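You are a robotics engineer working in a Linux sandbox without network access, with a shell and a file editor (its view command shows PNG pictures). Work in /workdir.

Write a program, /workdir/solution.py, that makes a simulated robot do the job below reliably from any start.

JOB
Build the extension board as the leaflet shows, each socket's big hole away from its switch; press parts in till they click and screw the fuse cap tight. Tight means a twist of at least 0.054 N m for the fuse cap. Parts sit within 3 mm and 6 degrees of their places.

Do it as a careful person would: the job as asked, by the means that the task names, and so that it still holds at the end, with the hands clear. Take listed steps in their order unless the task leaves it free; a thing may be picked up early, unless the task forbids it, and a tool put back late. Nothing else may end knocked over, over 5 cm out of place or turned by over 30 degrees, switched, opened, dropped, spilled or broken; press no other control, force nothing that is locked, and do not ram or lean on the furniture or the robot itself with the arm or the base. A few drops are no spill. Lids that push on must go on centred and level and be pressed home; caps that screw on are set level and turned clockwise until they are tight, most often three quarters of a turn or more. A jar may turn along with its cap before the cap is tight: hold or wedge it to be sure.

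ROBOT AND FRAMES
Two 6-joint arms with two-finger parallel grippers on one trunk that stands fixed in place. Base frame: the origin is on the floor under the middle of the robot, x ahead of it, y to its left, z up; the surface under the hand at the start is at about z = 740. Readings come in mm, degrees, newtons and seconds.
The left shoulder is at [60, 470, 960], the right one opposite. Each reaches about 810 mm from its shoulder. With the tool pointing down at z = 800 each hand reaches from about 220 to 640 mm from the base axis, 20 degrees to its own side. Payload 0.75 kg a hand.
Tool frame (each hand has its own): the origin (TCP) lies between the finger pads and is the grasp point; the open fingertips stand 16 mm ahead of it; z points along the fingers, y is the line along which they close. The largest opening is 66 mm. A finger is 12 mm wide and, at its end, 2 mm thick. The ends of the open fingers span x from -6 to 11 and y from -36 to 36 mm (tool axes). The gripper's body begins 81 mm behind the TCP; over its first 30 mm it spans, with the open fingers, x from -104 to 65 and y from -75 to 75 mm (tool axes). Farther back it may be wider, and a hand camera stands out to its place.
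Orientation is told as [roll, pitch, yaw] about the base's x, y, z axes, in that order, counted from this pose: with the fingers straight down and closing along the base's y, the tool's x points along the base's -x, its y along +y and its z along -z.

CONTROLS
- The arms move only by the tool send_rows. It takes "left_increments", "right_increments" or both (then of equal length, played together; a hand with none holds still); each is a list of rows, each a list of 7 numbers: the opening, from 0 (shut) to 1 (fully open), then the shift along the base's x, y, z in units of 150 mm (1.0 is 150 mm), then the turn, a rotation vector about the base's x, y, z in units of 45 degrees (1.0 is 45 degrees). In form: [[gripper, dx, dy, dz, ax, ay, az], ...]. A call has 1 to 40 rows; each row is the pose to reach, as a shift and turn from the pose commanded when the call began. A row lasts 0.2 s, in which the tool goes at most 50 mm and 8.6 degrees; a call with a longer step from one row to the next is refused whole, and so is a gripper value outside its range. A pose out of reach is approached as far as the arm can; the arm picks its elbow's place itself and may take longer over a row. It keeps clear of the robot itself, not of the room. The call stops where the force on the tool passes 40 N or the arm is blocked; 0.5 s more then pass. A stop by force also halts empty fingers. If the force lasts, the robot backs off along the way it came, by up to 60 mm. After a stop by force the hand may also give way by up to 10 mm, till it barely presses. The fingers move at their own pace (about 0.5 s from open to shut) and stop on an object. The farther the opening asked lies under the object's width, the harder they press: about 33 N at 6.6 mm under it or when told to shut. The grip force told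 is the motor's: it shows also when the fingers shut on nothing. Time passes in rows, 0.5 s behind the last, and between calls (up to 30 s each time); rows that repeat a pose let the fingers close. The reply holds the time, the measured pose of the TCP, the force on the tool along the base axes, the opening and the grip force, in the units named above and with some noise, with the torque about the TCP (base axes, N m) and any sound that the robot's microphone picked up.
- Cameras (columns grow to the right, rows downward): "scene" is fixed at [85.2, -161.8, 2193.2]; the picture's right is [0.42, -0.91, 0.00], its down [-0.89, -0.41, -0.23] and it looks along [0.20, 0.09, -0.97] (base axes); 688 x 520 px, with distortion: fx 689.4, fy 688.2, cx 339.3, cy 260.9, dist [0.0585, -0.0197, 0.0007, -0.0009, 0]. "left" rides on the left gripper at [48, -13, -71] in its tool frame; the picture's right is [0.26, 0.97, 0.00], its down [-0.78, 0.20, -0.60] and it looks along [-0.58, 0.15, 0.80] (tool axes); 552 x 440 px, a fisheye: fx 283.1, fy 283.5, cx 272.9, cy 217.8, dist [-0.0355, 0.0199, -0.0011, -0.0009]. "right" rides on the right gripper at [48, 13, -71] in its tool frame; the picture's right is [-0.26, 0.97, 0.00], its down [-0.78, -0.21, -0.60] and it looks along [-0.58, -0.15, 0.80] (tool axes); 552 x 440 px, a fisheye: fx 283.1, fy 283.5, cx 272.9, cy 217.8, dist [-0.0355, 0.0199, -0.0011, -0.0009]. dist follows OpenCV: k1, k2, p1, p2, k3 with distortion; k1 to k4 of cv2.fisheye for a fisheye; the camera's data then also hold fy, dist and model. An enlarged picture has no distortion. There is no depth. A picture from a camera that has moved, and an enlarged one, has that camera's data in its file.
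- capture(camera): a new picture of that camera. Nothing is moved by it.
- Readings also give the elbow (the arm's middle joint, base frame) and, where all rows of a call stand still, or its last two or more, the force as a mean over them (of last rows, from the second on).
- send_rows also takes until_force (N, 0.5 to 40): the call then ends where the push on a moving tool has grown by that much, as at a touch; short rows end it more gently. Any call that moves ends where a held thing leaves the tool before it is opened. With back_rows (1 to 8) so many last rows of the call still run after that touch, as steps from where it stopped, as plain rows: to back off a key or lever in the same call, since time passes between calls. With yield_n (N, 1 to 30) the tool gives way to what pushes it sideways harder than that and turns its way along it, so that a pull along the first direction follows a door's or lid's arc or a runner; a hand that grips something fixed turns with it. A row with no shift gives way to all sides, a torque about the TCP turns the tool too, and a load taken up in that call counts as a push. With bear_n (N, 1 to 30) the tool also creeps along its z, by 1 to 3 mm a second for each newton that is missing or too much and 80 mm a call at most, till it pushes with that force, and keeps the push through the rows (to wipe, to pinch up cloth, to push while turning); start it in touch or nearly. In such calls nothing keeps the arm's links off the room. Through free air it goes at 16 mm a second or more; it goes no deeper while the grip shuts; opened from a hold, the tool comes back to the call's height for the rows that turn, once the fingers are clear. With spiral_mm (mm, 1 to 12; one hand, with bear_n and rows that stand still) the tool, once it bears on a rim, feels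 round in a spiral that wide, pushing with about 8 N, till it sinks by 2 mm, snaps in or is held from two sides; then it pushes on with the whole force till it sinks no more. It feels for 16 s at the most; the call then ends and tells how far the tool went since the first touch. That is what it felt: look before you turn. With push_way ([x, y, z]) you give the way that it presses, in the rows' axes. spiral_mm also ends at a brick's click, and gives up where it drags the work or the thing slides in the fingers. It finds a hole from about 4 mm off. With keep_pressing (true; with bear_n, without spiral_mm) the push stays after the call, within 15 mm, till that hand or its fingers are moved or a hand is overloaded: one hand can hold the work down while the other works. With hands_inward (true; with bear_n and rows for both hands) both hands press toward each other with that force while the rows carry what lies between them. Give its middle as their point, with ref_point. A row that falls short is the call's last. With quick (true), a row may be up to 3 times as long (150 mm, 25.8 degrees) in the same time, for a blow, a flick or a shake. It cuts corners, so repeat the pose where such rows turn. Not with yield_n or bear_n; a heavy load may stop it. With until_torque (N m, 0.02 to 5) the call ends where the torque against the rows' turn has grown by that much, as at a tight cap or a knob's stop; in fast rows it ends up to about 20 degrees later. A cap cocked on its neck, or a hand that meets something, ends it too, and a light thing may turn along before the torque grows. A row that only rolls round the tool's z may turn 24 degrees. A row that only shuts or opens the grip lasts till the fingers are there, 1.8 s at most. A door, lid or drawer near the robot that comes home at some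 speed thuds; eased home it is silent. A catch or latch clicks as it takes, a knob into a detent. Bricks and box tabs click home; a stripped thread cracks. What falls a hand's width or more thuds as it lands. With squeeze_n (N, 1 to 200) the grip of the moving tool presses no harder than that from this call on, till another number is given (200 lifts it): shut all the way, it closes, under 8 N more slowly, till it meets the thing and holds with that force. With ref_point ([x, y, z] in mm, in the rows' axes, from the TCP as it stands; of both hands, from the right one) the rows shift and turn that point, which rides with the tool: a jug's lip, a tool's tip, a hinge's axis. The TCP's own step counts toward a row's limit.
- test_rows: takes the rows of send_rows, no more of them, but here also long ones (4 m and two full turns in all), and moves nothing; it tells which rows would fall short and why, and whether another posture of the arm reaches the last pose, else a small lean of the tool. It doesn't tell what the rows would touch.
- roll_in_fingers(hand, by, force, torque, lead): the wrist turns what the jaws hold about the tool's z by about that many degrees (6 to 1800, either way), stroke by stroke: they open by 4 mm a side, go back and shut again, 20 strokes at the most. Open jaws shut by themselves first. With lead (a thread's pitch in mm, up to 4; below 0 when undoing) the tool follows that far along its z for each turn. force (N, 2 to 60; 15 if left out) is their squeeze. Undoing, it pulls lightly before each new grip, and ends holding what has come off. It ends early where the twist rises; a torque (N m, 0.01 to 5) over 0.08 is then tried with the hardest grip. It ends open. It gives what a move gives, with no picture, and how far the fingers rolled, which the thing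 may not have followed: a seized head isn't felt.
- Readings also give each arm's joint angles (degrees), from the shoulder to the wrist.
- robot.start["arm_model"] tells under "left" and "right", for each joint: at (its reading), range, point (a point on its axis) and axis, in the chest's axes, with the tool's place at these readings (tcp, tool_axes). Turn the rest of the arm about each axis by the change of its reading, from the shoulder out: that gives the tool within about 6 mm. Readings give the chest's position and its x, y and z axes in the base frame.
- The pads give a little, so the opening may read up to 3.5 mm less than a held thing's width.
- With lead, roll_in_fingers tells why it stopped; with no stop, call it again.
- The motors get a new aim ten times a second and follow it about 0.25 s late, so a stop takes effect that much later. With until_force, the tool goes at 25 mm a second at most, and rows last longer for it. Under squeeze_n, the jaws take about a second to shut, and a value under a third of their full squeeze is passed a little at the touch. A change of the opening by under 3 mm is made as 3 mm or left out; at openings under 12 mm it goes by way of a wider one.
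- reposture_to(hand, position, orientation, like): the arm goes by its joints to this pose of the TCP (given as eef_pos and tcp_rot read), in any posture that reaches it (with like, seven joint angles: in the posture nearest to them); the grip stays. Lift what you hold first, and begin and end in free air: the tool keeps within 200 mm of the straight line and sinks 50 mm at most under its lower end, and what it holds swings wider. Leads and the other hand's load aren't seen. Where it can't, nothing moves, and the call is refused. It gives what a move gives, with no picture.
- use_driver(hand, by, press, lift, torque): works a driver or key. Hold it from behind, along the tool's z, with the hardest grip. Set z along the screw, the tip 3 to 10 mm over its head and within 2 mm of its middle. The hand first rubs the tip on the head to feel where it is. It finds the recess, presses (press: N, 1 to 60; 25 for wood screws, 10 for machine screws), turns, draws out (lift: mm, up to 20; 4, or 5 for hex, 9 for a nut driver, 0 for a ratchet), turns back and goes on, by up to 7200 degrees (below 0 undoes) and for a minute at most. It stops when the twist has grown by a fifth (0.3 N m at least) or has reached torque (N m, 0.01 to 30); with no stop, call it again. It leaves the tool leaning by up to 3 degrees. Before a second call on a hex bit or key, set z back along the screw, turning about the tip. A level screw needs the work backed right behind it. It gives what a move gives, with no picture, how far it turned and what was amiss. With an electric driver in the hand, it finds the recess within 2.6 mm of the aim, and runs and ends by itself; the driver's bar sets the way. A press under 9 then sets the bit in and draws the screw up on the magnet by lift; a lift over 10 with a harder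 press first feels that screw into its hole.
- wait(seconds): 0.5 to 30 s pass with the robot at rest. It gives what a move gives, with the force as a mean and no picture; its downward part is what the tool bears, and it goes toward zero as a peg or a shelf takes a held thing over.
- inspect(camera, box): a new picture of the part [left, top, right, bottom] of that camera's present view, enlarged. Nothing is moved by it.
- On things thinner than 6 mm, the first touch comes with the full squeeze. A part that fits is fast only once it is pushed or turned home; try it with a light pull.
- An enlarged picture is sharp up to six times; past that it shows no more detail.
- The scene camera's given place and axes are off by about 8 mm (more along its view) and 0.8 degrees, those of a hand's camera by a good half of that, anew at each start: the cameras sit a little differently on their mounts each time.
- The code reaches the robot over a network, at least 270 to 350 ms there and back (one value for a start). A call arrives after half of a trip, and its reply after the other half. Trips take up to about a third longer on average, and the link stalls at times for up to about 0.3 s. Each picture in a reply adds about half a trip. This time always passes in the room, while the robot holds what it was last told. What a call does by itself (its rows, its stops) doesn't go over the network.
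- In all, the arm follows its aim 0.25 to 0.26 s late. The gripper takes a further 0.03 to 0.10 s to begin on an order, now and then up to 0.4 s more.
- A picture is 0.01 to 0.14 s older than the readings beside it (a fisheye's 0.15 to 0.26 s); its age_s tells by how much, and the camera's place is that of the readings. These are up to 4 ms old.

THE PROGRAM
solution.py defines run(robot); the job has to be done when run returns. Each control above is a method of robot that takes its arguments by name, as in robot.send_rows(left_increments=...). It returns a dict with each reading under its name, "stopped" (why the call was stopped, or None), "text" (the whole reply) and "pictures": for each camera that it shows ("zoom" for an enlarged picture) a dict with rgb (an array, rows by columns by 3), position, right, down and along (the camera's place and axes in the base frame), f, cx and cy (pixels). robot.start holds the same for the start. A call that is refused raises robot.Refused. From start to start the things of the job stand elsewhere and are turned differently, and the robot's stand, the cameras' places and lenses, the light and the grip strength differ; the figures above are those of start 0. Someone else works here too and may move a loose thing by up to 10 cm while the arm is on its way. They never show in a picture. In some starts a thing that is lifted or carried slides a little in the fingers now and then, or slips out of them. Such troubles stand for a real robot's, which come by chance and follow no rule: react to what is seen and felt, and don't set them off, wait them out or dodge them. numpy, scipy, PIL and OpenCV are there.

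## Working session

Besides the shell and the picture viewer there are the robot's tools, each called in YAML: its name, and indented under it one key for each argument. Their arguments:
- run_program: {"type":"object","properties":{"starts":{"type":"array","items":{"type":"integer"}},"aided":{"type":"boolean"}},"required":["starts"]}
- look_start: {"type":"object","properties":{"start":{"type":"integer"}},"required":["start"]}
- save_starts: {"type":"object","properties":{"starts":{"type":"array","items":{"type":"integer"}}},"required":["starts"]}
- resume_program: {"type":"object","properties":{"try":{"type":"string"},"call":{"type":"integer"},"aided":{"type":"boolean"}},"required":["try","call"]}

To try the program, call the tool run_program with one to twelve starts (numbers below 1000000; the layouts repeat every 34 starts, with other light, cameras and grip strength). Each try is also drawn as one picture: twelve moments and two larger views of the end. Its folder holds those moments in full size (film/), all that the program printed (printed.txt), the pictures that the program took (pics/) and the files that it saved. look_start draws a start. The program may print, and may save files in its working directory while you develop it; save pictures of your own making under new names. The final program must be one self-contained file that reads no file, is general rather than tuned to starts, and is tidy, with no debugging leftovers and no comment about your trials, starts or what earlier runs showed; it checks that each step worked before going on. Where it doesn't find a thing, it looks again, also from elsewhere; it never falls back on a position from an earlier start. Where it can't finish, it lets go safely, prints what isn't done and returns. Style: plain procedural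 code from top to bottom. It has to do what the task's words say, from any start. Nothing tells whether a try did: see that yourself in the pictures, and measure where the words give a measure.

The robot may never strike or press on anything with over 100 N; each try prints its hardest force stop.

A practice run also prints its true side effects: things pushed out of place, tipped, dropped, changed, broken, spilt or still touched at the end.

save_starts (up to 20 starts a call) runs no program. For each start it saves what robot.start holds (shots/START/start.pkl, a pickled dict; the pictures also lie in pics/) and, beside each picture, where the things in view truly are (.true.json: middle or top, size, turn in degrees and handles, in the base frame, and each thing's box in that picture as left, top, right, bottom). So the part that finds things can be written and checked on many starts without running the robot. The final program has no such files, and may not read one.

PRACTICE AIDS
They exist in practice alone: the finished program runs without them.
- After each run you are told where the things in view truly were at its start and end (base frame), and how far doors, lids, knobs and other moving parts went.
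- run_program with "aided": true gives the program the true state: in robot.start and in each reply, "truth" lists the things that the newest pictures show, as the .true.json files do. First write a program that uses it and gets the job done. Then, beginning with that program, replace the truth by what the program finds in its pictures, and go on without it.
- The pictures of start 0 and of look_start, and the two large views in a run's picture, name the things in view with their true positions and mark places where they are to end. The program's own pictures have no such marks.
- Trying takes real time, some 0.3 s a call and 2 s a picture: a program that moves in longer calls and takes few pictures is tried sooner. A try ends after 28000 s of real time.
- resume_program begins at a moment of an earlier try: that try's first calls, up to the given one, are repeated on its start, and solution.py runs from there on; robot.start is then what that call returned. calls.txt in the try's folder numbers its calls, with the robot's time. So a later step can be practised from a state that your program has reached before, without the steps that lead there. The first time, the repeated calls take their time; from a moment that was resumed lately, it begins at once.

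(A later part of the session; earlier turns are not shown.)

```bash
cd /workdir && cat src/55_moving.py src/60_calibrating.py src/65_planning.py src/70_surveying.py
```

```text
# ---------------------------------------------------------------- moving

PARKED = {hand: backward(hand, pose(rz(-side * 97) @ DOWN, (30, side * 235, 1010)))
          for hand, side in zip(HANDS, (1, -1))}


def follow(world, arm, path, extra=0.0, **options):
    """Takes the joints through a path, leading each by its friction; extra is added to the aims."""
    if arm.pop("lost", False):
        reposture(world, arm, arm["joints"] + lag(arm["joints"], 0))
        arm["target"], arm["way"] = arm["joints"], np.zeros(6)
    aims = []
    for q in path:
        arm["way"] = np.clip(arm["way"] + (q - arm["target"]) / 0.1, -1, 1)
        arm["target"] = q
        aims.append(q + lag(q, arm["way"]) + arm["bias"])
    return play(world, arm, np.array(aims) + extra, **options)


def resample(arm, corners, step, ease=0):
    """Joint angles along a path with corners, about so many mm apart, the first and last steps shorter."""
    lengths = [0]
    for a, b in zip(corners, corners[1:]):
        tips = apply(true_pose(arm, np.linspace(a, b, 9)), np.zeros((1, 3)))[:, 0]
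        turned = max(norm(twist_to(true_pose(arm, a), true_pose(arm, b))[3:]), 0.7 * np.abs(b - a).max())
        lengths.append(lengths[-1] + max(np.linalg.norm(np.diff(tips, axis=0), axis=1).sum(), 6 * turned, 0.01))
    count = int(np.ceil(lengths[-1] / step)) + ease
    speeds = np.minimum(np.minimum(np.arange(count) + 1, count - np.arange(count)), ease + 1)
    stations = np.cumsum(speeds) / speeds.sum() * lengths[-1]
    return np.stack([np.interp(stations, lengths, column) for column in np.array(corners).T], 1)


def drawn_in(arm, q, up, inward):
    T = shifted(true_pose(arm, q), UP * up - rz(q[0])[:, 0] * inward)
    wanted = joints_for(arm, T)
    wanted[3:] = q[3:] + np.clip(wrap(wanted[3:] - q[3:]), -20, 20)
    return np.clip(wanted, LOWEST + 2, HIGHEST - 2)


def travel(world, arm, goal):
    """Goes to joint angles by the lowest way round that keeps well clear of everything."""
    maps, points, start = relief(world, [arm["held"]]), hand_points(arm), arm["target"]
    routes = []
    for up, inward in ((0, 0), (30, 0), (70, 20), (120, 50), (90, 120), (170, 140), (150, 230)):
        corners = [start, drawn_in(arm, start, up, inward), drawn_in(arm, goal, up, inward), goal]
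        if inward > 40:
            corners[1:-1] = [drawn_in(arm, start, 40, 10), *corners[1:-1], drawn_in(arm, goal, 40, 10)]
        gaps = clearances(maps, true_pose(arm, resample(arm, corners, 8)), points)
        routes.append((np.sum(gaps[2] < 20) + 20 * np.sum(gaps[1] < 8), len(routes), corners))
        if routes[-1][0] == 0:
            break
    arm["bias"] = np.zeros(6)
    return follow(world, arm, resample(arm, min(routes)[2], 40, ease=2))


def straight(arm, T, step):
    """Joint angles along the straight line to a pose, with short steps at both ends."""
    start = true_pose(arm, arm["target"])
    twist = twist_to(start, T)
    count = int(np.ceil(max(norm(twist[:3]), 6 * norm(twist[3:])) / step)) + 2
    shares = (1 - np.cos(np.arange(1, count + 1) / count * np.pi)) / 2
    return joints_for(arm, np.array([nudged(start, twist * share) for share in shares]))


def glide(world, arm, T, step=10.0, **options):
    return follow(world, arm, straight(arm, T, step), **options)


def miss(arm, T, points):
    """How far these points of the tool lie to the side of where they would be at T."""
    return np.linalg.norm((apply(tool_pose(arm), points) - apply(T, points))[:, :2], axis=1).max()


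def arrive(world, arm, T, points, tolerance):
    """Comes down onto a pose, each joint moving as it will in the descent, and learns what is amiss."""
    q = joints_for(arm, T)
    rise = joints_for(arm, raised(T, 8)) - q
    rise = np.where(rise < 0, -1, 1) * np.maximum(np.abs(rise), 0.4)
    for _ in range(5):
        follow(world, arm, q + rise * np.array([1, 1, 1, 0.75, 0.5, 0.3, 0.15, 0.05, 0])[:, None])
        if miss(arm, T, points) < tolerance and abs(tool_pose(arm)[2, 3] - T[2, 3]) < 2 * tolerance:
            return True
        arm["bias"] = arm["bias"] + np.clip(0.8 * (q - arm["joints"]), -1, 1)
        tolerance *= 1.15
    return False


def set_grip(world, arm, opening, **options):
    arm["grip"] = float(np.clip(opening, 0, FULL_OPENING))
    return follow(world, arm, [arm["target"]] * 3, **options)


def make_way(world, arm):
    """Parks the other arm."""
    for other in world["arms"].values():
        if other is not arm and norm(other["target"] - PARKED[other["hand"]]) > 10:
            travel(world, other, PARKED[other["hand"]])


ATTITUDES = np.array([rz(way) @ ry(tilt) @ rz(roll - way) @ DOWN for tilt in (0, 15, 30, 45, 60)
                      for way in range(0, 360 if tilt else 1, 20) for roll in range(0, 360, 20)])


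def viewpoints(arm, maps, target, distance):
    """Joint angles from which the hand's camera sees a point past the fingers, and each view's slant."""
    eye = arm["camera"][:3, 3]
    sight = (np.array([0, 0, 90]) - eye) / norm((0, 0, 90) - eye)
    poses = pose(ATTITUDES, target - ATTITUDES @ (eye + sight * distance))
    q = joints_for(arm, poses)
    fine = np.flatnonzero(leeway(q) > 4)
    fine = fine[clearances(maps[2:], poses[fine], hand_points(arm))[0] > 25]
    return q[fine], np.arccos(-(ATTITUDES[fine] @ sight)[:, 2]) / DEG


# ---------------------------------------------------------------- calibrating the arms on the shell
# An arm's errors: six joint offsets, the shift and tilt of its foot, the shift and turn of its camera.

ERROR_SIZES = np.array([2.5, 1.5, 1.5, 4, 4, 4, 20, 20, 6, 0.4, 0.4, 4, 4, 4, 0.5, 0.5, 0.5])


def with_errors(arm, errors):
    shoulder, eye = pose(p=SHOULDERS[arm["hand"]]), pose(p=arm["camera"][:3, 3])
    return {"offsets": errors[:6], "foot": nudged(shoulder, np.r_[errors[6:11], 0]) @ inv(shoulder),
            "lens error": nudged(eye, errors[11:]) @ inv(eye)}


def seen_at(arm, errors, view):
    """Where a view puts the shell if the arm has these errors."""
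    trial = {**arm, **with_errors(arm, errors)}
    return true_pose(trial, view["joints"]) @ trial["lens error"] @ view["shell"]


def sensitivity(arm, errors, view):
    T = seen_at(arm, errors, view)
    return np.array([twist_to(T, seen_at(arm, errors + step, view)) for step in np.eye(17) * 0.01]).T / 0.01


def fit_errors(arm, errors, views, shell):
    """The errors that best explain the views, their covariance and each view's misfit."""
    for _ in range(4):
        information, pull, misfits = np.diag(ERROR_SIZES ** -2), -errors / ERROR_SIZES ** 2, []
        for view in views:
            J, residual = sensitivity(arm, errors, view), twist_to(seen_at(arm, errors, view), shell)
            weight = np.linalg.inv(2 * view["covariance"] + spread(0.4, 0.08))
            misfits.append(residual @ weight @ residual)
            weight /= 1 + misfits[-1] / 20 * (len(views) > 4)
            information += J.T @ weight @ J
            pull += J.T @ weight @ residual
        errors = errors + np.linalg.solve(information, pull)
    return errors, np.linalg.inv(information), np.array(misfits)


def calibrate(world, arm):
    """Looks at the shell in many postures; True if the views agree."""
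    shell, maps = world["board"]["pose"], relief(world)
    make_way(world, arm)
    choices = []
    for x, distance in ((-50, 200), (50, 200), (0, 280), (0, 400)):
        q, slant = viewpoints(arm, maps, apply(shell, (x, 0, 20)), distance)
        choices += list(q[(slant < 55) & (np.abs(q[:, 5]) < 130) & (np.abs(q[:, 3]) < 90)])
    choices = np.array(choices)
    errors, covariance, views, misfits = np.zeros(17), np.diag(ERROR_SIZES ** 2), [], []
    novelty = -np.abs(choices - np.median(choices, 0)).sum(1)
    for attempt in range(18):
        travel(world, arm, choices[novelty.argmax()])
        apart = np.linalg.norm((choices - choices[novelty.argmax()]) * (3, 3, 2, 1, 1.5, 0.6), axis=1)
        novelty = np.minimum(novelty, apart) if attempt else apart
        picture = hand_picture(world, arm, surroundings("shell", shell, 12 if len(views) > 3 else 40), 1000)
        view = {"joints": arm["joints"], "shell": picture["mounted"] @ inv(picture["pose"]) @ shell}
        J = sensitivity(arm, errors, view)
        fit = locate(picture, MODELS["shell"], shell, J @ covariance @ J.T + spread(2, 0.5), [fingers(arm)])
        if fit and fit["score"] > 0.55:
            fit = refine(picture, MODELS["shell"], fit["pose"], fit["pose"], spread(20, 5), [fingers(arm)], (3, 2))
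            view.update(shell=picture["mounted"] @ inv(picture["pose"]) @ fit["pose"], covariance=fit["covariance"])
            views.append(view)
            errors, covariance, misfits = fit_errors(arm, errors, views, shell)
            arm.update(with_errors(arm, errors))
            trace("view", arm["hand"], arm["joints"].round(), round(fit["score"], 2), misfits.round(), picture=picture, fits=[fit])
        if np.sum(np.less(misfits, 30)) >= 11:
            trace("errors", errors, np.sqrt(np.diag(covariance)))
            return True
    return False


# ---------------------------------------------------------------- choosing grasps
# A part that no hand can take straight to its place is put down on the way, once or twice.

HOVER = 50.0
# Ways to hold each kind: the turn of the closing line from the part's y, the width, the point between
# the pads, how low and how far to the side of it a fingertip may go, the most tilt, and a cost.
GRIPS = {
    **{name: [(0, 7.7, (x, 0, z), 6, 99, 45, abs(x) / 25 + (z > 11) * 2) for x in (0, -26, 26, -52, 52) for z in (11, 16)]
       for name in RAIL_PLACES},
    "surge guard": [(0, 40, (0, 0, 11), 3.5, 9, 110, 0), (90, 24, (0, 0, 11), 3.5, 17, 110, 0)],
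    "frame": [(0, 59.5, (-4, -26.25, 8), 4, 99, 35, 0), (0, 20.5, (-4, -6.75, 8), 4, 99, 15, 1)]
    + [(90, 15, (x, 16, 8), 4, 99, 35, 3) for x in (-30, 22)],
    "charger": [(0, 45, (0, 0, 23), 5.5, 8, 180, 0), (90, 22, (0, 0, 23), 5.5, 19, 180, 0.5)],
    "socket": [(0, 45, (0, 0, 23), 5.5, 19, 180, 0), (90, 44, (0, 0, 23), 5.5, 19, 180, 0)],
    "switch": [(0, 30, (0, 0, 23), 5.5, 8, 180, 0), (90, 22, (0, 0, 23), 5.5, 12, 180, 0)],
    "holder": [(0, 19.6, (0, 0, 23), 5.5, 7, 120, 0)],
    "lamp": [(0, 14, (0, 0, 24), 6.5, 4.7, 120, 0)],
    "cover": [(0, 56.8, (-4, -27.6, 8), 3, 99, 25, 0), (0, 15.1, (-4, -6.75, 8), 3, 99, 20, 1)]
    + [(0, 56.8, (-4, -27.6, 7), 5, 99, 35, 0.2)] + [(90, 6.6, (x, 14, 7), 5, 99, 35, 3) for x in (-30, 22)],
    "fuse": [(0, 6, (0, 0, 26), 7, 1.8, 110, 0)],
    "cap": [(0, 22.3, (0, 0, 14), 7, 9, 110, 0)],
}


def grasps_of(kind):
    """Poses of the tool in the part's frame, with each one's width and cost."""
    poses, widths, costs = [], [], []
    for line, width, point, low, side, most, cost in GRIPS[kind]:
        for tilt in np.arange(-most, most + 1, 5):
            for flip in (0, 180):
                R = ry(tilt) @ rz(flip) @ DOWN
                T = pose(R, -R @ (0 if kind == "cap" else 2.0, 0, 9))
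                tips = apply(T, TIP_POINTS[TIP_POINTS[:, 2] > 7])
                way = -np.sign(tilt) * (20 < abs(tilt) < 160)
                T = shifted(T, (-way * max((way * tips[:, 0]).max() - side, 0), 0,
                                max(-low - tips[:, 2].min(), 0) * (abs(tilt) < 115)))
                poses.append(pose(rz(line), point) @ T)
                widths.append(width)
                costs.append(cost)
    return {"poses": np.array(poses), "widths": np.array(widths), "costs": np.array(costs)}


GRASPS = {kind: grasps_of(kind) for kind in GRIPS}


def equivalents(kind, T):
    """The poses of a part that can't be told from this one."""
    if kind in ROUND and abs(T[2, 2]) > 0.7:
        return T @ pose(rz(np.arange(0, 360, 15)))
    if kind in ROUND:
        return pose(rz(heading(T[:3, 2])) @ ry(np.arccos(T[2, 2]) / DEG), T[:3, 3])[None]
    return T @ pose(rz([0] if kind in ("socket", "frame", "cover") else [0, 180]))


def grasp_costs(arm, maps, kind, poses, spare, inserting=False):
    """The cost of each grasp on a part at each pose; infinite where the hand can't get there."""
    grasps = GRASPS[kind]
    tools = (poses[:, None] @ grasps["poses"]).reshape(-1, 4, 4)
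    costs = np.full(len(tools), np.inf)
    index = np.flatnonzero(tools[:, 2, 2] < -np.cos(58 * DEG))
    q = joints_for(arm, tools[index])
    index, q = index[leeway(q) > 2], q[leeway(q) > 2]
    above = joints_for(arm, raised(tools[index], HOVER))
    room = np.minimum(leeway(q), leeway(above))
    fine = (room > 2) & (np.abs(above - q).max(1) < 30)
    index, q, room = index[fine], q[fine], room[fine]
    tilt = np.arccos(np.minimum(-tools[index, 2, 2], 1)) / DEG
    costs[index] = (tilt / 35) ** 2 + np.maximum(1 - room / 12, 0) ** 2 * 3 + np.maximum(1 - q[:, 4] / 35, 0) * 4
    if inserting:
        eye = apply(tools[index], arm["camera"][None, :3, 3])[:, 0] - tools[index, :3, 3]
        costs[index] += np.maximum(0.65 - eye[:, 2] / np.linalg.norm(eye, axis=1), 0) * 12
    widths = np.resize(grasps["widths"], len(tools))
    for width in np.unique(widths):
        some, opening = index[widths[index] == width], min(width + 2 * spare, FULL_OPENING)
        points = np.vstack([opened(ROOT_POINTS, opening), BODY_POINTS])
        tips = clearances(maps[:2], tools[some], opened(TIP_POINTS, opening))
        body = clearances(maps[1:], tools[some], points)
        close = tools[some, 0, 3] < 360
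        costs[some[close][near_stand(arm, q[widths[index] == width][close], points)]] = np.inf
        costs[some] += np.where((tips[0] < 1) | (body[0] < 4), np.inf,
                                1.5 * (tips[1] < 1) + 3 * np.clip(1 - body[1] / 15, 0, 1))
    return costs.reshape(len(poses), -1)


def options(world, maps, kind, poses, spare, inserting=False):
    """For each of these poses, the cost of each grasp of each hand, and the equivalent pose that has it."""
    variants = [equivalents(kind, T) for T in poses]
    ends = np.cumsum([len(group) for group in variants])[:-1]
    costs = np.hstack([grasp_costs(world["arms"][hand], maps, kind, np.vstack(variants), spare, inserting)
                       for hand in HANDS])
    groups = np.split(costs, ends)
    return (np.array([group.min(0) for group in groups]),
            [group[cost.argmin(0)] for group, cost in zip(variants, groups)])


def stopovers(world, maps, thing, count):
    """Free poses on the table at which a part could be put down."""
    kind, rng = thing["kind"], np.random.default_rng(world["moves"])
    rests = [(0, 0), (82.9, 0)] if kind in ("switch", "charger") else RESTS[kind][:1]
    spots = rng.uniform((230, -350, TABLE), (620, 480, TABLE), (40000, 3))
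    spots[::2] = rng.uniform((230, -130, TABLE), (480, 130, TABLE), (20000, 3))
    poses = pose(rz(rng.uniform(0, 360, len(spots))), spots)
    poses = poses @ np.array([resting(kind, rest) for rest in rests])[rng.integers(len(rests), size=len(spots))]
    low, high = bounds(kind)
    body = np.array(np.meshgrid(*(np.linspace(a, b, int((b - a) / 16) + 2) for a, b in zip(low, high)))).reshape(3, -1).T
    blocked = np.where((maps[2] > TABLE + 1) | ~world["table"], 1e4, 0).astype(np.float32)
    poses = poses[clearances([blocked], poses, apply(np.eye(4), [middle(kind)]))[0] > 0]
    return poses[clearances([blocked], poses, body)[0] > 0][:count]


def plan_move(world, thing, goal, upright=False):
    """The next move of a part on its way to the goal; None if there is no way."""
    kind, maps = thing["kind"], relief(world, [thing])
    grasps = GRASPS[kind]
    extra = np.tile(grasps["costs"], 2)
    (start,), (starts,) = options(world, maps, kind, [thing["pose"]], 5)
    (end,), (ends,) = options(world, maps, kind, [goal], 2.5, inserting=True)
    if upright:
        end = end + np.where(np.tile(grasps["poses"][:, 2, 2], 2) < -0.999, 0, np.inf)
    total, target, final = start + end + extra, ends, True
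    if total.min() > 7:
        poses = stopovers(world, maps, thing, 150 if kind in ROUND else 400)
        costs, variants = options(world, maps, kind, poses, 5) if len(poses) else (np.zeros((0, len(end))), [])
        rest_of_way = (costs + end + extra).min(1)
        if len(poses) and (costs + start + rest_of_way[:, None]).min() > 8:
            onward = (costs + extra + rest_of_way[:, None]).min(0) + 4
            rest_of_way = np.minimum(rest_of_way, (costs + onward).min(1))
        detours = costs + start + extra + rest_of_way[:, None] + 4
        if len(poses) and detours.min() < total.min():
            best = detours.min(1).argmin()
            total, target, final = detours[best], variants[best], False
    best = total.argmin()
    if not np.isfinite(total[best]):
        return None
    hand, number = divmod(best, len(grasps["poses"]))
    return {"arm": world["arms"][HANDS[hand]], "grasp": grasps["poses"][number], "width": grasps["widths"][number],
            "from": starts[best], "to": target[best], "final": final, "cost": total[best]}


# ---------------------------------------------------------------- the map of the table

def survey(world):
    """Maps the table with the scene camera while both arms are parked."""
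    view = add_contrast(top_view(scene_tiles(world), WORK_LOW, WORK_HIGH))
    return read_survey(world, view)


def read_survey(world, view):
    things = find_things(view, {"shell": 1, "cover": 1, "frame": 1, "block": 1})
    world["leaflet"] = find_leaflet(view)
    things += find_things(view, {kind: count for kind, count in COUNTS.items() if kind not in ("shell", "cover", "frame", "block")})
    world["things"], world["board"] = things, things[0]
    pixels = np.stack(np.meshgrid(np.arange(MAP_SIZE[1]), np.arange(MAP_SIZE[0])), -1)
    spots = np.concatenate([pixels[..., ::-1] + MAP_LOW, np.full((*MAP_SIZE, 1), TABLE)], -1)
    pixels = project(view, spots)[0].astype(np.float32)
    world["table"] = cv2.remap(cv2.erode(view["on table"], np.ones((31, 31))), pixels, None, cv2.INTER_NEAREST) > 0
    world["wall"] = max(max(surroundings(thing["kind"], thing["pose"], 0)[:, 1].max() for thing in things) + 30,
                        world["board"]["pose"][1, 3] + 530)
    world["room"] = room_heights(world)


def remap(world):
    for arm in world["arms"].values():
        travel(world, arm, PARKED[arm["hand"]])
    view = add_contrast(top_view(scene_tiles(world), WORK_LOW, WORK_HIGH))
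    kept = [thing for thing in world["things"] if thing is world["board"] or thing["state"] != "loose"]
    cover_up(view, silhouette(view, world["board"]))
    find_leaflet(view)
    wanted = {kind: count - sum(thing["kind"] == kind for thing in kept) for kind, count in COUNTS.items()}
    world["things"] = kept + find_things(view, {kind: count for kind, count in wanted.items() if count})
    trace("remap", [(t["kind"], t["pose"][:2, 3].round()) for t in world["things"]])
```

```bash
cd /workdir && cat src/75_handling.py src/80_inserting.py dev/ins.py dev/e12.py dev/tracing.py dev/vutil.py mont.py
```

```text
# ---------------------------------------------------------------- looking closely, picking up, putting down

def neighbours(world, thing, reach=200):
    return [(MODELS[other["kind"]], other["pose"]) for other in world["things"]
            if other is not thing and other["state"] != "held" and other["pose"] is not None
            and norm(centre_of(other) - centre_of(thing)) < reach]


def about(T, point, shift, turn, axes=np.eye(3)):
    """Covariance of the pose T from doubts that are told at a point and in axes of their own."""
    L = lever(T[:3, 3] - point) @ np.kron(np.eye(2), axes)
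    return L @ spread(shift, turn) @ L.T


def look_at(world, arm, thing, doubt):
    """The pose of a loose thing as this hand sees it; None if it isn't near its place on the map."""
    kind, T = thing["kind"], thing["pose"]
    picture = hand_picture(world, arm, surroundings(kind, T, 8 + 2 * doubt))
    if picture is None:
        return None
    others = [fingers(arm), *neighbours(world, thing)]
    swing = min(1.2 * doubt, 60 * doubt / np.ptp(bounds(kind), axis=0).max())
    fits = [locate(picture, MODELS[kind], guess, about(guess, centre_of(thing), (doubt, doubt, 1.5), (0.6, 0.6, swing)), others)
            for guess in lookalikes(kind, T)]
    fit = max(filter(None, fits), key=lambda fit: fit["score"], default=None)
    trace("look", kind, [round(fit["score"], 2) for fit in fits if fit], fit and twist_to(T, fit["pose"]), picture=picture, fits=[fit])
    return fit["pose"] if fit and fit["score"] > 0.5 else None


def held_pose(arm):
    return tool_pose(arm) @ arm["in hand"]


def look_in_hand(world, arm, picture):
    """Finds how the part lies between the fingers: as it was taken, or else after a slide."""
    thing, tool = arm["held"], tool_pose(arm)
    T, fits = tool @ inv(arm["grasp"]), []
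    for shift, swing, handicap in ((1.5, 1, 0), (4, 6, 0.06)):
        covariance = about(T, apply(tool, (2, 0, 11)), (shift, 0.6, shift), (0.7, swing, 0.7), tool[:3, :3])
        fit = locate(picture, MODELS[thing["kind"]], T, covariance, [fingers(arm)], good=0.9)
        if fit:
            fits.append({**fit, "score": fit["score"] - handicap})
    fit = max(fits, key=lambda fit: fit["score"], default=None)
    trace("in hand", thing["kind"], [round(fit["score"], 2) for fit in fits], fit and twist_to(inv(arm["grasp"]), inv(tool) @ fit["pose"]), picture=picture, fits=[fit])
    if fit and fit["score"] > 0.5:
        arm["in hand"] = inv(tool) @ fit["pose"]
        return True
    return False


def pick_up(world, thing, move, seen):
    arm = move["arm"]
    T = seen @ inv(thing["pose"]) @ move["from"] @ move["grasp"]
    arrive(world, arm, raised(T, 18), np.array([(0, 0, 12)]), 0.8)
    glide(world, arm, T, 4)
    trace("at grasp", twist_to(T, tool_pose(arm)), arm["force"])
    set_grip(world, arm, 0)
    trace("shut", arm["opening"], move["width"], twist_to(T, tool_pose(arm)), arm["force"])
    arm["held"], arm["grasp"], arm["in hand"], thing["state"] = thing, move["grasp"], inv(move["grasp"]), "held"
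    glide(world, arm, raised(T, HOVER))
    return look_in_hand(world, arm, hand_picture(world, arm, surroundings(thing["kind"], held_pose(arm), 8)))


def let_go(world, arm, spare):
    thing = arm["held"]
    thing["pose"], thing["state"], arm["held"] = tool_pose(arm) @ arm["in hand"], "loose", None
    set_grip(world, arm, arm["opening"] + 2 * spare + 2)


def put_down(world, move):
    arm = move["arm"]
    thing = arm["held"]
    travel(world, arm, joints_for(arm, raised(move["to"] @ move["grasp"], HOVER)))
    look_in_hand(world, arm, hand_picture(world, arm, surroundings(thing["kind"], tool_pose(arm) @ arm["in hand"], 10)))
    T = move["to"] @ inv(arm["in hand"])
    glide(world, arm, raised(T, 8))
    glide(world, arm, raised(T, -3), 3)
    trace("put down", twist_to(T, tool_pose(arm)), arm["force"])
    let_go(world, arm, 5)
    thing["pose"] = move["to"]
    glide(world, arm, raised(T, HOVER))


def fetch(world, thing, goal, upright=False):
    """Gets a part into a hand that can bring it to the goal."""
    for _ in range(8):
        world["moves"] += 1
        move = plan_move(world, thing, goal, upright)
        arm = move["arm"]
        trace("plan", thing["kind"], arm["hand"], move["final"], round(move["cost"], 1), move["to"][:3, 3], "tilts", [round(angle_between(-(move[end] @ move["grasp"])[:3, 2], UP)) for end in ("from", "to")])
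        make_way(world, arm)
        arm["grip"] = min(move["width"] + 10, FULL_OPENING)
        T = move["from"] @ move["grasp"]
        travel(world, arm, joints_for(arm, raised(T, HOVER)))
        seen = look_at(world, arm, thing, 6)
        if seen is None:
            remap(world)
            thing = [t for t in world["things"] if t["kind"] == thing["kind"] and t["state"] == "loose"][0]
            continue
        pick_up(world, thing, move, seen)
        if move["final"]:
            return move
        put_down(world, move)


# ---------------------------------------------------------------- building the board

# Each step: the kind, its place on the board, and how far above it the part meets its guide.
STEPS = [(name, at(20, y, 6), 7) for name, (y, _) in RAIL_PLACES.items()]
STEPS += [("surge guard", at(-108, 0, 6), 6), ("frame", at(0, 0, 30), 4), ("charger", at(-106, 24, 25), 16)]
STEPS += [("socket", at(x, 24, 25), 16) for x in COLUMNS] + [("switch", at(x, -30, 25), 16) for x in COLUMNS]
STEPS += [("holder", at(-113, -30, 25), 16), ("lamp", at(-86, -30, 25), 16), ("cover", at(0, 0, 41), 12)]


def board_model(world):
    faces = list(FACES["shell"])
    for thing in world["things"]:
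        if thing["state"] == "seated":
            faces += placed(FACES[thing["kind"]], thing["place"])
    return solid(faces)


def move_board(world, T):
    world["board"]["pose"] = T
    for thing in world["things"]:
        if thing["state"] == "seated":
            thing["pose"] = T @ thing["place"]


def look_at_board(world, arm, picture, place, doubt):
    T = world["board"]["pose"]
    others = [fingers(arm)] + [(MODELS[arm["held"]["kind"]], tool_pose(arm) @ arm["in hand"])] if arm["held"] else [fingers(arm)]
    covariance = about(T, apply(T, place[:3, 3]), (doubt, doubt, 1.2), (0.4, 0.4, doubt / 2))
    fit = locate(picture, board_model(world), T, covariance, others)
    trace("board", fit and round(fit["score"], 2), fit and twist_to(T @ place, fit["pose"] @ place), picture=picture, fits=[fit])
    return fit["pose"] if fit and fit["score"] > 0.5 else None


def line_up(world,arm,place,guide):
    kind=arm['held']['kind'];lo,hi=bounds(kind)
    rim=apply(world['board']['pose']@place,frame_points(lo[0]-25,hi[0]+25,lo[1]-25,hi[1]+25,guide,30))
    pic=hand_picture(world,arm,np.vstack([surroundings(kind,held_pose(arm),6),rim]))
    look_in_hand(world,arm,pic);B=look_at_board(world,arm,pic,place,2)
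    if B is not None: move_board(world,B)
    return world['board']['pose']@place@inv(arm['in hand'])
def off(world,arm,place): 
    P=inv(world['board']['pose']@place)@held_pose(arm);return np.r_[P[:3,3],rotvec(P[:3,:3])]
def peck(world,arm,T,place,guide,depth=5):
    kind=arm['held']['kind'];lo,hi=bounds(kind)
    pts=level(rectangle(*(hi-lo)[:2]),0) if kind not in ROUND else np.zeros((1,3))
    c=world['robot'].calls
    ok=arrive(world,arm,raised(T,guide+3),apply(arm['in hand'],pts),.5 if hi[0]<50 else .7);a=off(world,arm,place)
    follow(world,arm,[joints_for(arm,raised(T,guide-d)) for d in np.linspace(0,depth,3)]);b=off(world,arm,place)
    trace('peck',ok,world['robot'].calls-c,a,'->',b,arm['force'])
    return b[2]<guide-depth/2
def press(world,arm,T,place,forces):
    for F in forces:
        e=strain(arm,arm['target'],apply(T,(2,0,12)),-UP*F)
        r=follow(world,arm,[arm['target']]*2,extra=e);trace(F,off(world,arm,place),arm['force'])
        if 'click' in r['text'] or r['stopped']: break
def insert(world,move,place,guide,forces=(3,6,10,15,20,25)):
    arm=move['arm'];thing=arm['held'];kind=thing['kind']
    place=inv(world['board']['pose'])@move['to']
    travel(world,arm,joints_for(arm,raised(move['to']@move['grasp'],HOVER)))
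    T=line_up(world,arm,place,guide)
    glide(world,arm,raised(T,guide+6))
    checkpoint(world,'above%d'%world['step'])
    for k in range(5):
        T=line_up(world,arm,place,guide)
        if peck(world,arm,T,place,guide): break
    glide(world,arm,raised(T,-1),3);trace('down',off(world,arm,place),arm['force'])
    press(world,arm,T,place,forces)
    follow(world,arm,[arm['target']]*2);trace(0,off(world,arm,place),arm['force'])
    let_go(world,arm,2.5);glide(world,arm,raised(T,HOVER))
    B=world['board']['pose']
    pic=hand_picture(world,arm,surroundings(kind,B@place,25))
    thing.update(state='seated',place=place,pose=B@place)
    B=look_at_board(world,arm,pic,place,2)
    if B is not None: move_board(world,B)
    f=locate(pic,MODELS[kind],thing['pose'],spread(1.5,1),[fingers(arm),*neighbours(world,thing)])
    P=inv(thing['pose'])@f['pose'];trace('check',round(f['score'],2),P[:3,3],rotvec(P[:3,:3]),picture=pic,fits=[f])
def go(world,first,last):
    for world['step'] in range(first,last):
        kind,place,guide=STEPS[world['step']]
        thing=[t for t in world['things'] if t['kind']==kind and t['state']=='loose'][0]
        print('=====',world['step'],kind)
        move=fetch(world,thing,world['board']['pose']@place)
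        insert(world,move,place,guide,*([(4,)] if 'rail' in kind else []))
        checkpoint(world,'done%d'%world['step'])
def run(robot):
    world=restore(robot,'/workdir/runs/013_start0/ck_cal.pkl')
    go(world,0,5)
import pickle,time,os,sys
from PIL import Image
np.set_printoptions(precision=2,suppress=True,linewidth=220)
TRACE={'n':0,'world':None}
def trace(*a,picture=None,fits=()):
    tag=''
    if picture is not None:
        TRACE['n']+=1;tag='#%d'%TRACE['n']
        im=(255*(picture['rgb']/255.)**.7).astype(np.uint8)
        for r in fits:
            if r is None: continue
            px=project(picture,apply(r['pose'],r['edges']['points']))[0]
            for (u,v),m in zip(px,r['matched']):
                cv2.circle(im,(int(round(u)),int(round(v))),1,(0,255,0) if m>.5 else (255,0,255),-1)
        Image.fromarray(im).save('o%03d.jpg'%TRACE['n'],quality=88)
        pickle.dump({'jpg':cv2.imencode('.jpg',picture['rgb'],[1,96])[1],**{k:v for k,v in picture.items() if k not in('rgb','smooth')},
           'fits':[r and r['pose'] for r in fits],'tag':a[:2],'arms':{h:{k:v for k,v in arm.items() if k!='lens'} for h,arm in TRACE['world']['arms'].items()},
           'things':TRACE['world']['things']},open('p%03d.pkl'%TRACE['n'],'wb'))
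    print('[%d]'%TRACE['world']['robot'].calls,*[str(x).replace('np.float64','') for x in a],tag)
KNOWN=('time_s','eef_pos','tcp_rot','wrist_force','mean force','moment','opening','gripper_force','joint angles','elbow','chest position','chest axes','stops so far')
class Counted:
    def __init__(s,robot,calls=0): s.r=robot;s.calls=calls;s.start=robot.start;s.Refused=robot.Refused;s.last=robot.start
    def __getattr__(s,name):
        def f(**k):
            r=getattr(s.r,name)(**k);s.calls+=1;s.last=r
            extra=[l for l in r['text'].split('\n') if l.split(':')[0].replace('left_','').replace('right_','') not in KNOWN and 'joints allow' not in l and name!='inspect']
            if extra: print('[%d] ROBOT'%s.calls,name,' | '.join(extra)[:400])
            return r
        return f
def checkpoint(world,name):
    pickle.dump({**{k:v for k,v in world.items() if k not in('robot','room','table')},'table':np.packbits(world['table']),'calls':world['robot'].calls,'start':{'pictures':{'scene':world['robot'].start['pictures']['scene']}}},open('ck_%s.pkl'%name,'wb'))
    print('CHECKPOINT',name,world['robot'].calls)
def restore(robot,f):
    w=pickle.load(open(f,'rb'));w['robot']=Counted(robot,w['calls']);w['robot'].start=w['start'];TRACE['world']=w
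    w['table']=np.unpackbits(w['table']).reshape(MAP_SIZE)>0;w['room']=room_heights(w);take_readings(w,robot.start);return w
import json,sys,pickle,time
from PIL import Image
import os,glob
for f in sorted(glob.glob('/workdir/src/[0-9]*.py')):
    exec(compile(open(f).read(),f,'exec'))
np.set_printoptions(precision=2,suppress=True,linewidth=200)
def mkpic(p):
    rgb=p['rgb']
    return {'rgb':rgb,'f':p['f'],'centre':np.array([p['cx'],p['cy']])-0.5,'smooth':cv2.GaussianBlur(rgb.astype(np.float32),(0,0),1.0),
      'pose':pose(Rotation.from_matrix(np.array([p['right'],p['down'],p['along']]).T).as_matrix(),p['position'])}
def loadpic(f):
    p=json.load(open(f[:-4]+'.json'));p['rgb']=np.array(Image.open(f).convert('RGB'));return mkpic(p)
def overlay(pic,fits,gamma=.7):
    im=(255*(pic['rgb']/255.)**gamma).astype(np.uint8)
    for r in fits:
        if r is None: continue
        px=project(pic,apply(r['pose'],r['edges']['points']))[0]
        for (u,v),m in zip(px,r['matched']):
            cv2.circle(im,(int(round(u)),int(round(v))),1,(0,255,0) if m>.5 else (255,0,255),-1)
    return im
def wire(pic,things,gamma=.7,im=None,col=(255,255,0)):
    if im is None: im=(255*(pic['rgb']/255.)**gamma).astype(np.uint8)
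    h,w=im.shape[:2]
    n,f,c,o,s=draw(pic,things,(0,0,w,h));s=s[f]
    e=np.zeros((h,w),bool);e[:,:-1]|=s[:,1:]!=s[:,:-1];e[:-1]|=s[1:]!=s[:-1]
    im[e]=col;return im
def rectify(pic,T,z,ra,rb,s,grid=10,gamma=.7):
    A,B=np.meshgrid(np.arange(ra[0],ra[1],1/s),np.arange(rb[1],rb[0],-1/s))
    uv=project(pic,apply(T,np.stack([A,B,np.full(A.shape,z)],-1)))[0].astype(np.float32)
    im=cv2.remap(pic['rgb'],uv[...,0],uv[...,1],cv2.INTER_CUBIC)
    im=(255*(im/255.)**gamma).astype(np.uint8)
    if grid:
        ov=im.copy()
        for x in range(int(np.ceil(ra[0]/grid))*grid,ra[1],grid):
            cv2.line(ov,(int((x-ra[0])*s),0),(int((x-ra[0])*s),9999),(0,255,255),1);cv2.putText(im,str(x),(int((x-ra[0])*s),10),0,.3,(255,255,0))
        for y in range(int(np.ceil(rb[0]/grid))*grid,rb[1],grid):
            cv2.line(ov,(0,int((rb[1]-y)*s)),(9999,int((rb[1]-y)*s)),(0,255,255),1);cv2.putText(im,str(y),(0,int((rb[1]-y)*s)),0,.3,(255,255,0))
        im=cv2.addWeighted(im,.75,ov,.25,0)
    return im
def grid(ims,cols,out,scale=1):
    h=max(i.shape[0] for i in ims);w=max(i.shape[1] for i in ims);rows=(len(ims)+cols-1)//cols
    M=np.zeros((h*rows,w*cols,3),np.uint8)
    for j,i in enumerate(ims): M[j//cols*h:j//cols*h+i.shape[0],j%cols*w:j%cols*w+i.shape[1]]=i
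    if scale!=1: M=cv2.resize(M,None,fx=scale,fy=scale,interpolation=cv2.INTER_AREA)
    Image.fromarray(M).save(out)
def trace(*a,**k): print(*a)
def fake_world(n):
    st=pickle.load(open(f'/workdir/shots/{n%34}/start.pkl','rb'))
    w={'arms':{h:new_arm(st,h) for h in HANDS},'moves':0};take_readings(w,st);return w
import sys
from PIL import Image, ImageDraw
def mont(files,out,cols=2,scale=1.0,label=True):
    ims=[Image.open(f).convert('RGB') for f in files]
    ims=[i.resize((int(i.width*scale),int(i.height*scale)),Image.LANCZOS) if scale!=1 else i for i in ims]
    w=max(i.width for i in ims);h=max(i.height for i in ims)
    rows=(len(ims)+cols-1)//cols
    M=Image.new('RGB',(w*cols,h*rows))
    for j,im in enumerate(ims):
        if label: ImageDraw.Draw(im).text((3,3),files[j].split('/')[-1],fill=(255,255,0))
        M.paste(im,((j%cols)*w,(j//cols)*h))
    M.save(out)
if __name__=='__main__':
    mont(sys.argv[4:],sys.argv[1],int(sys.argv[2]),float(sys.argv[3]))
```

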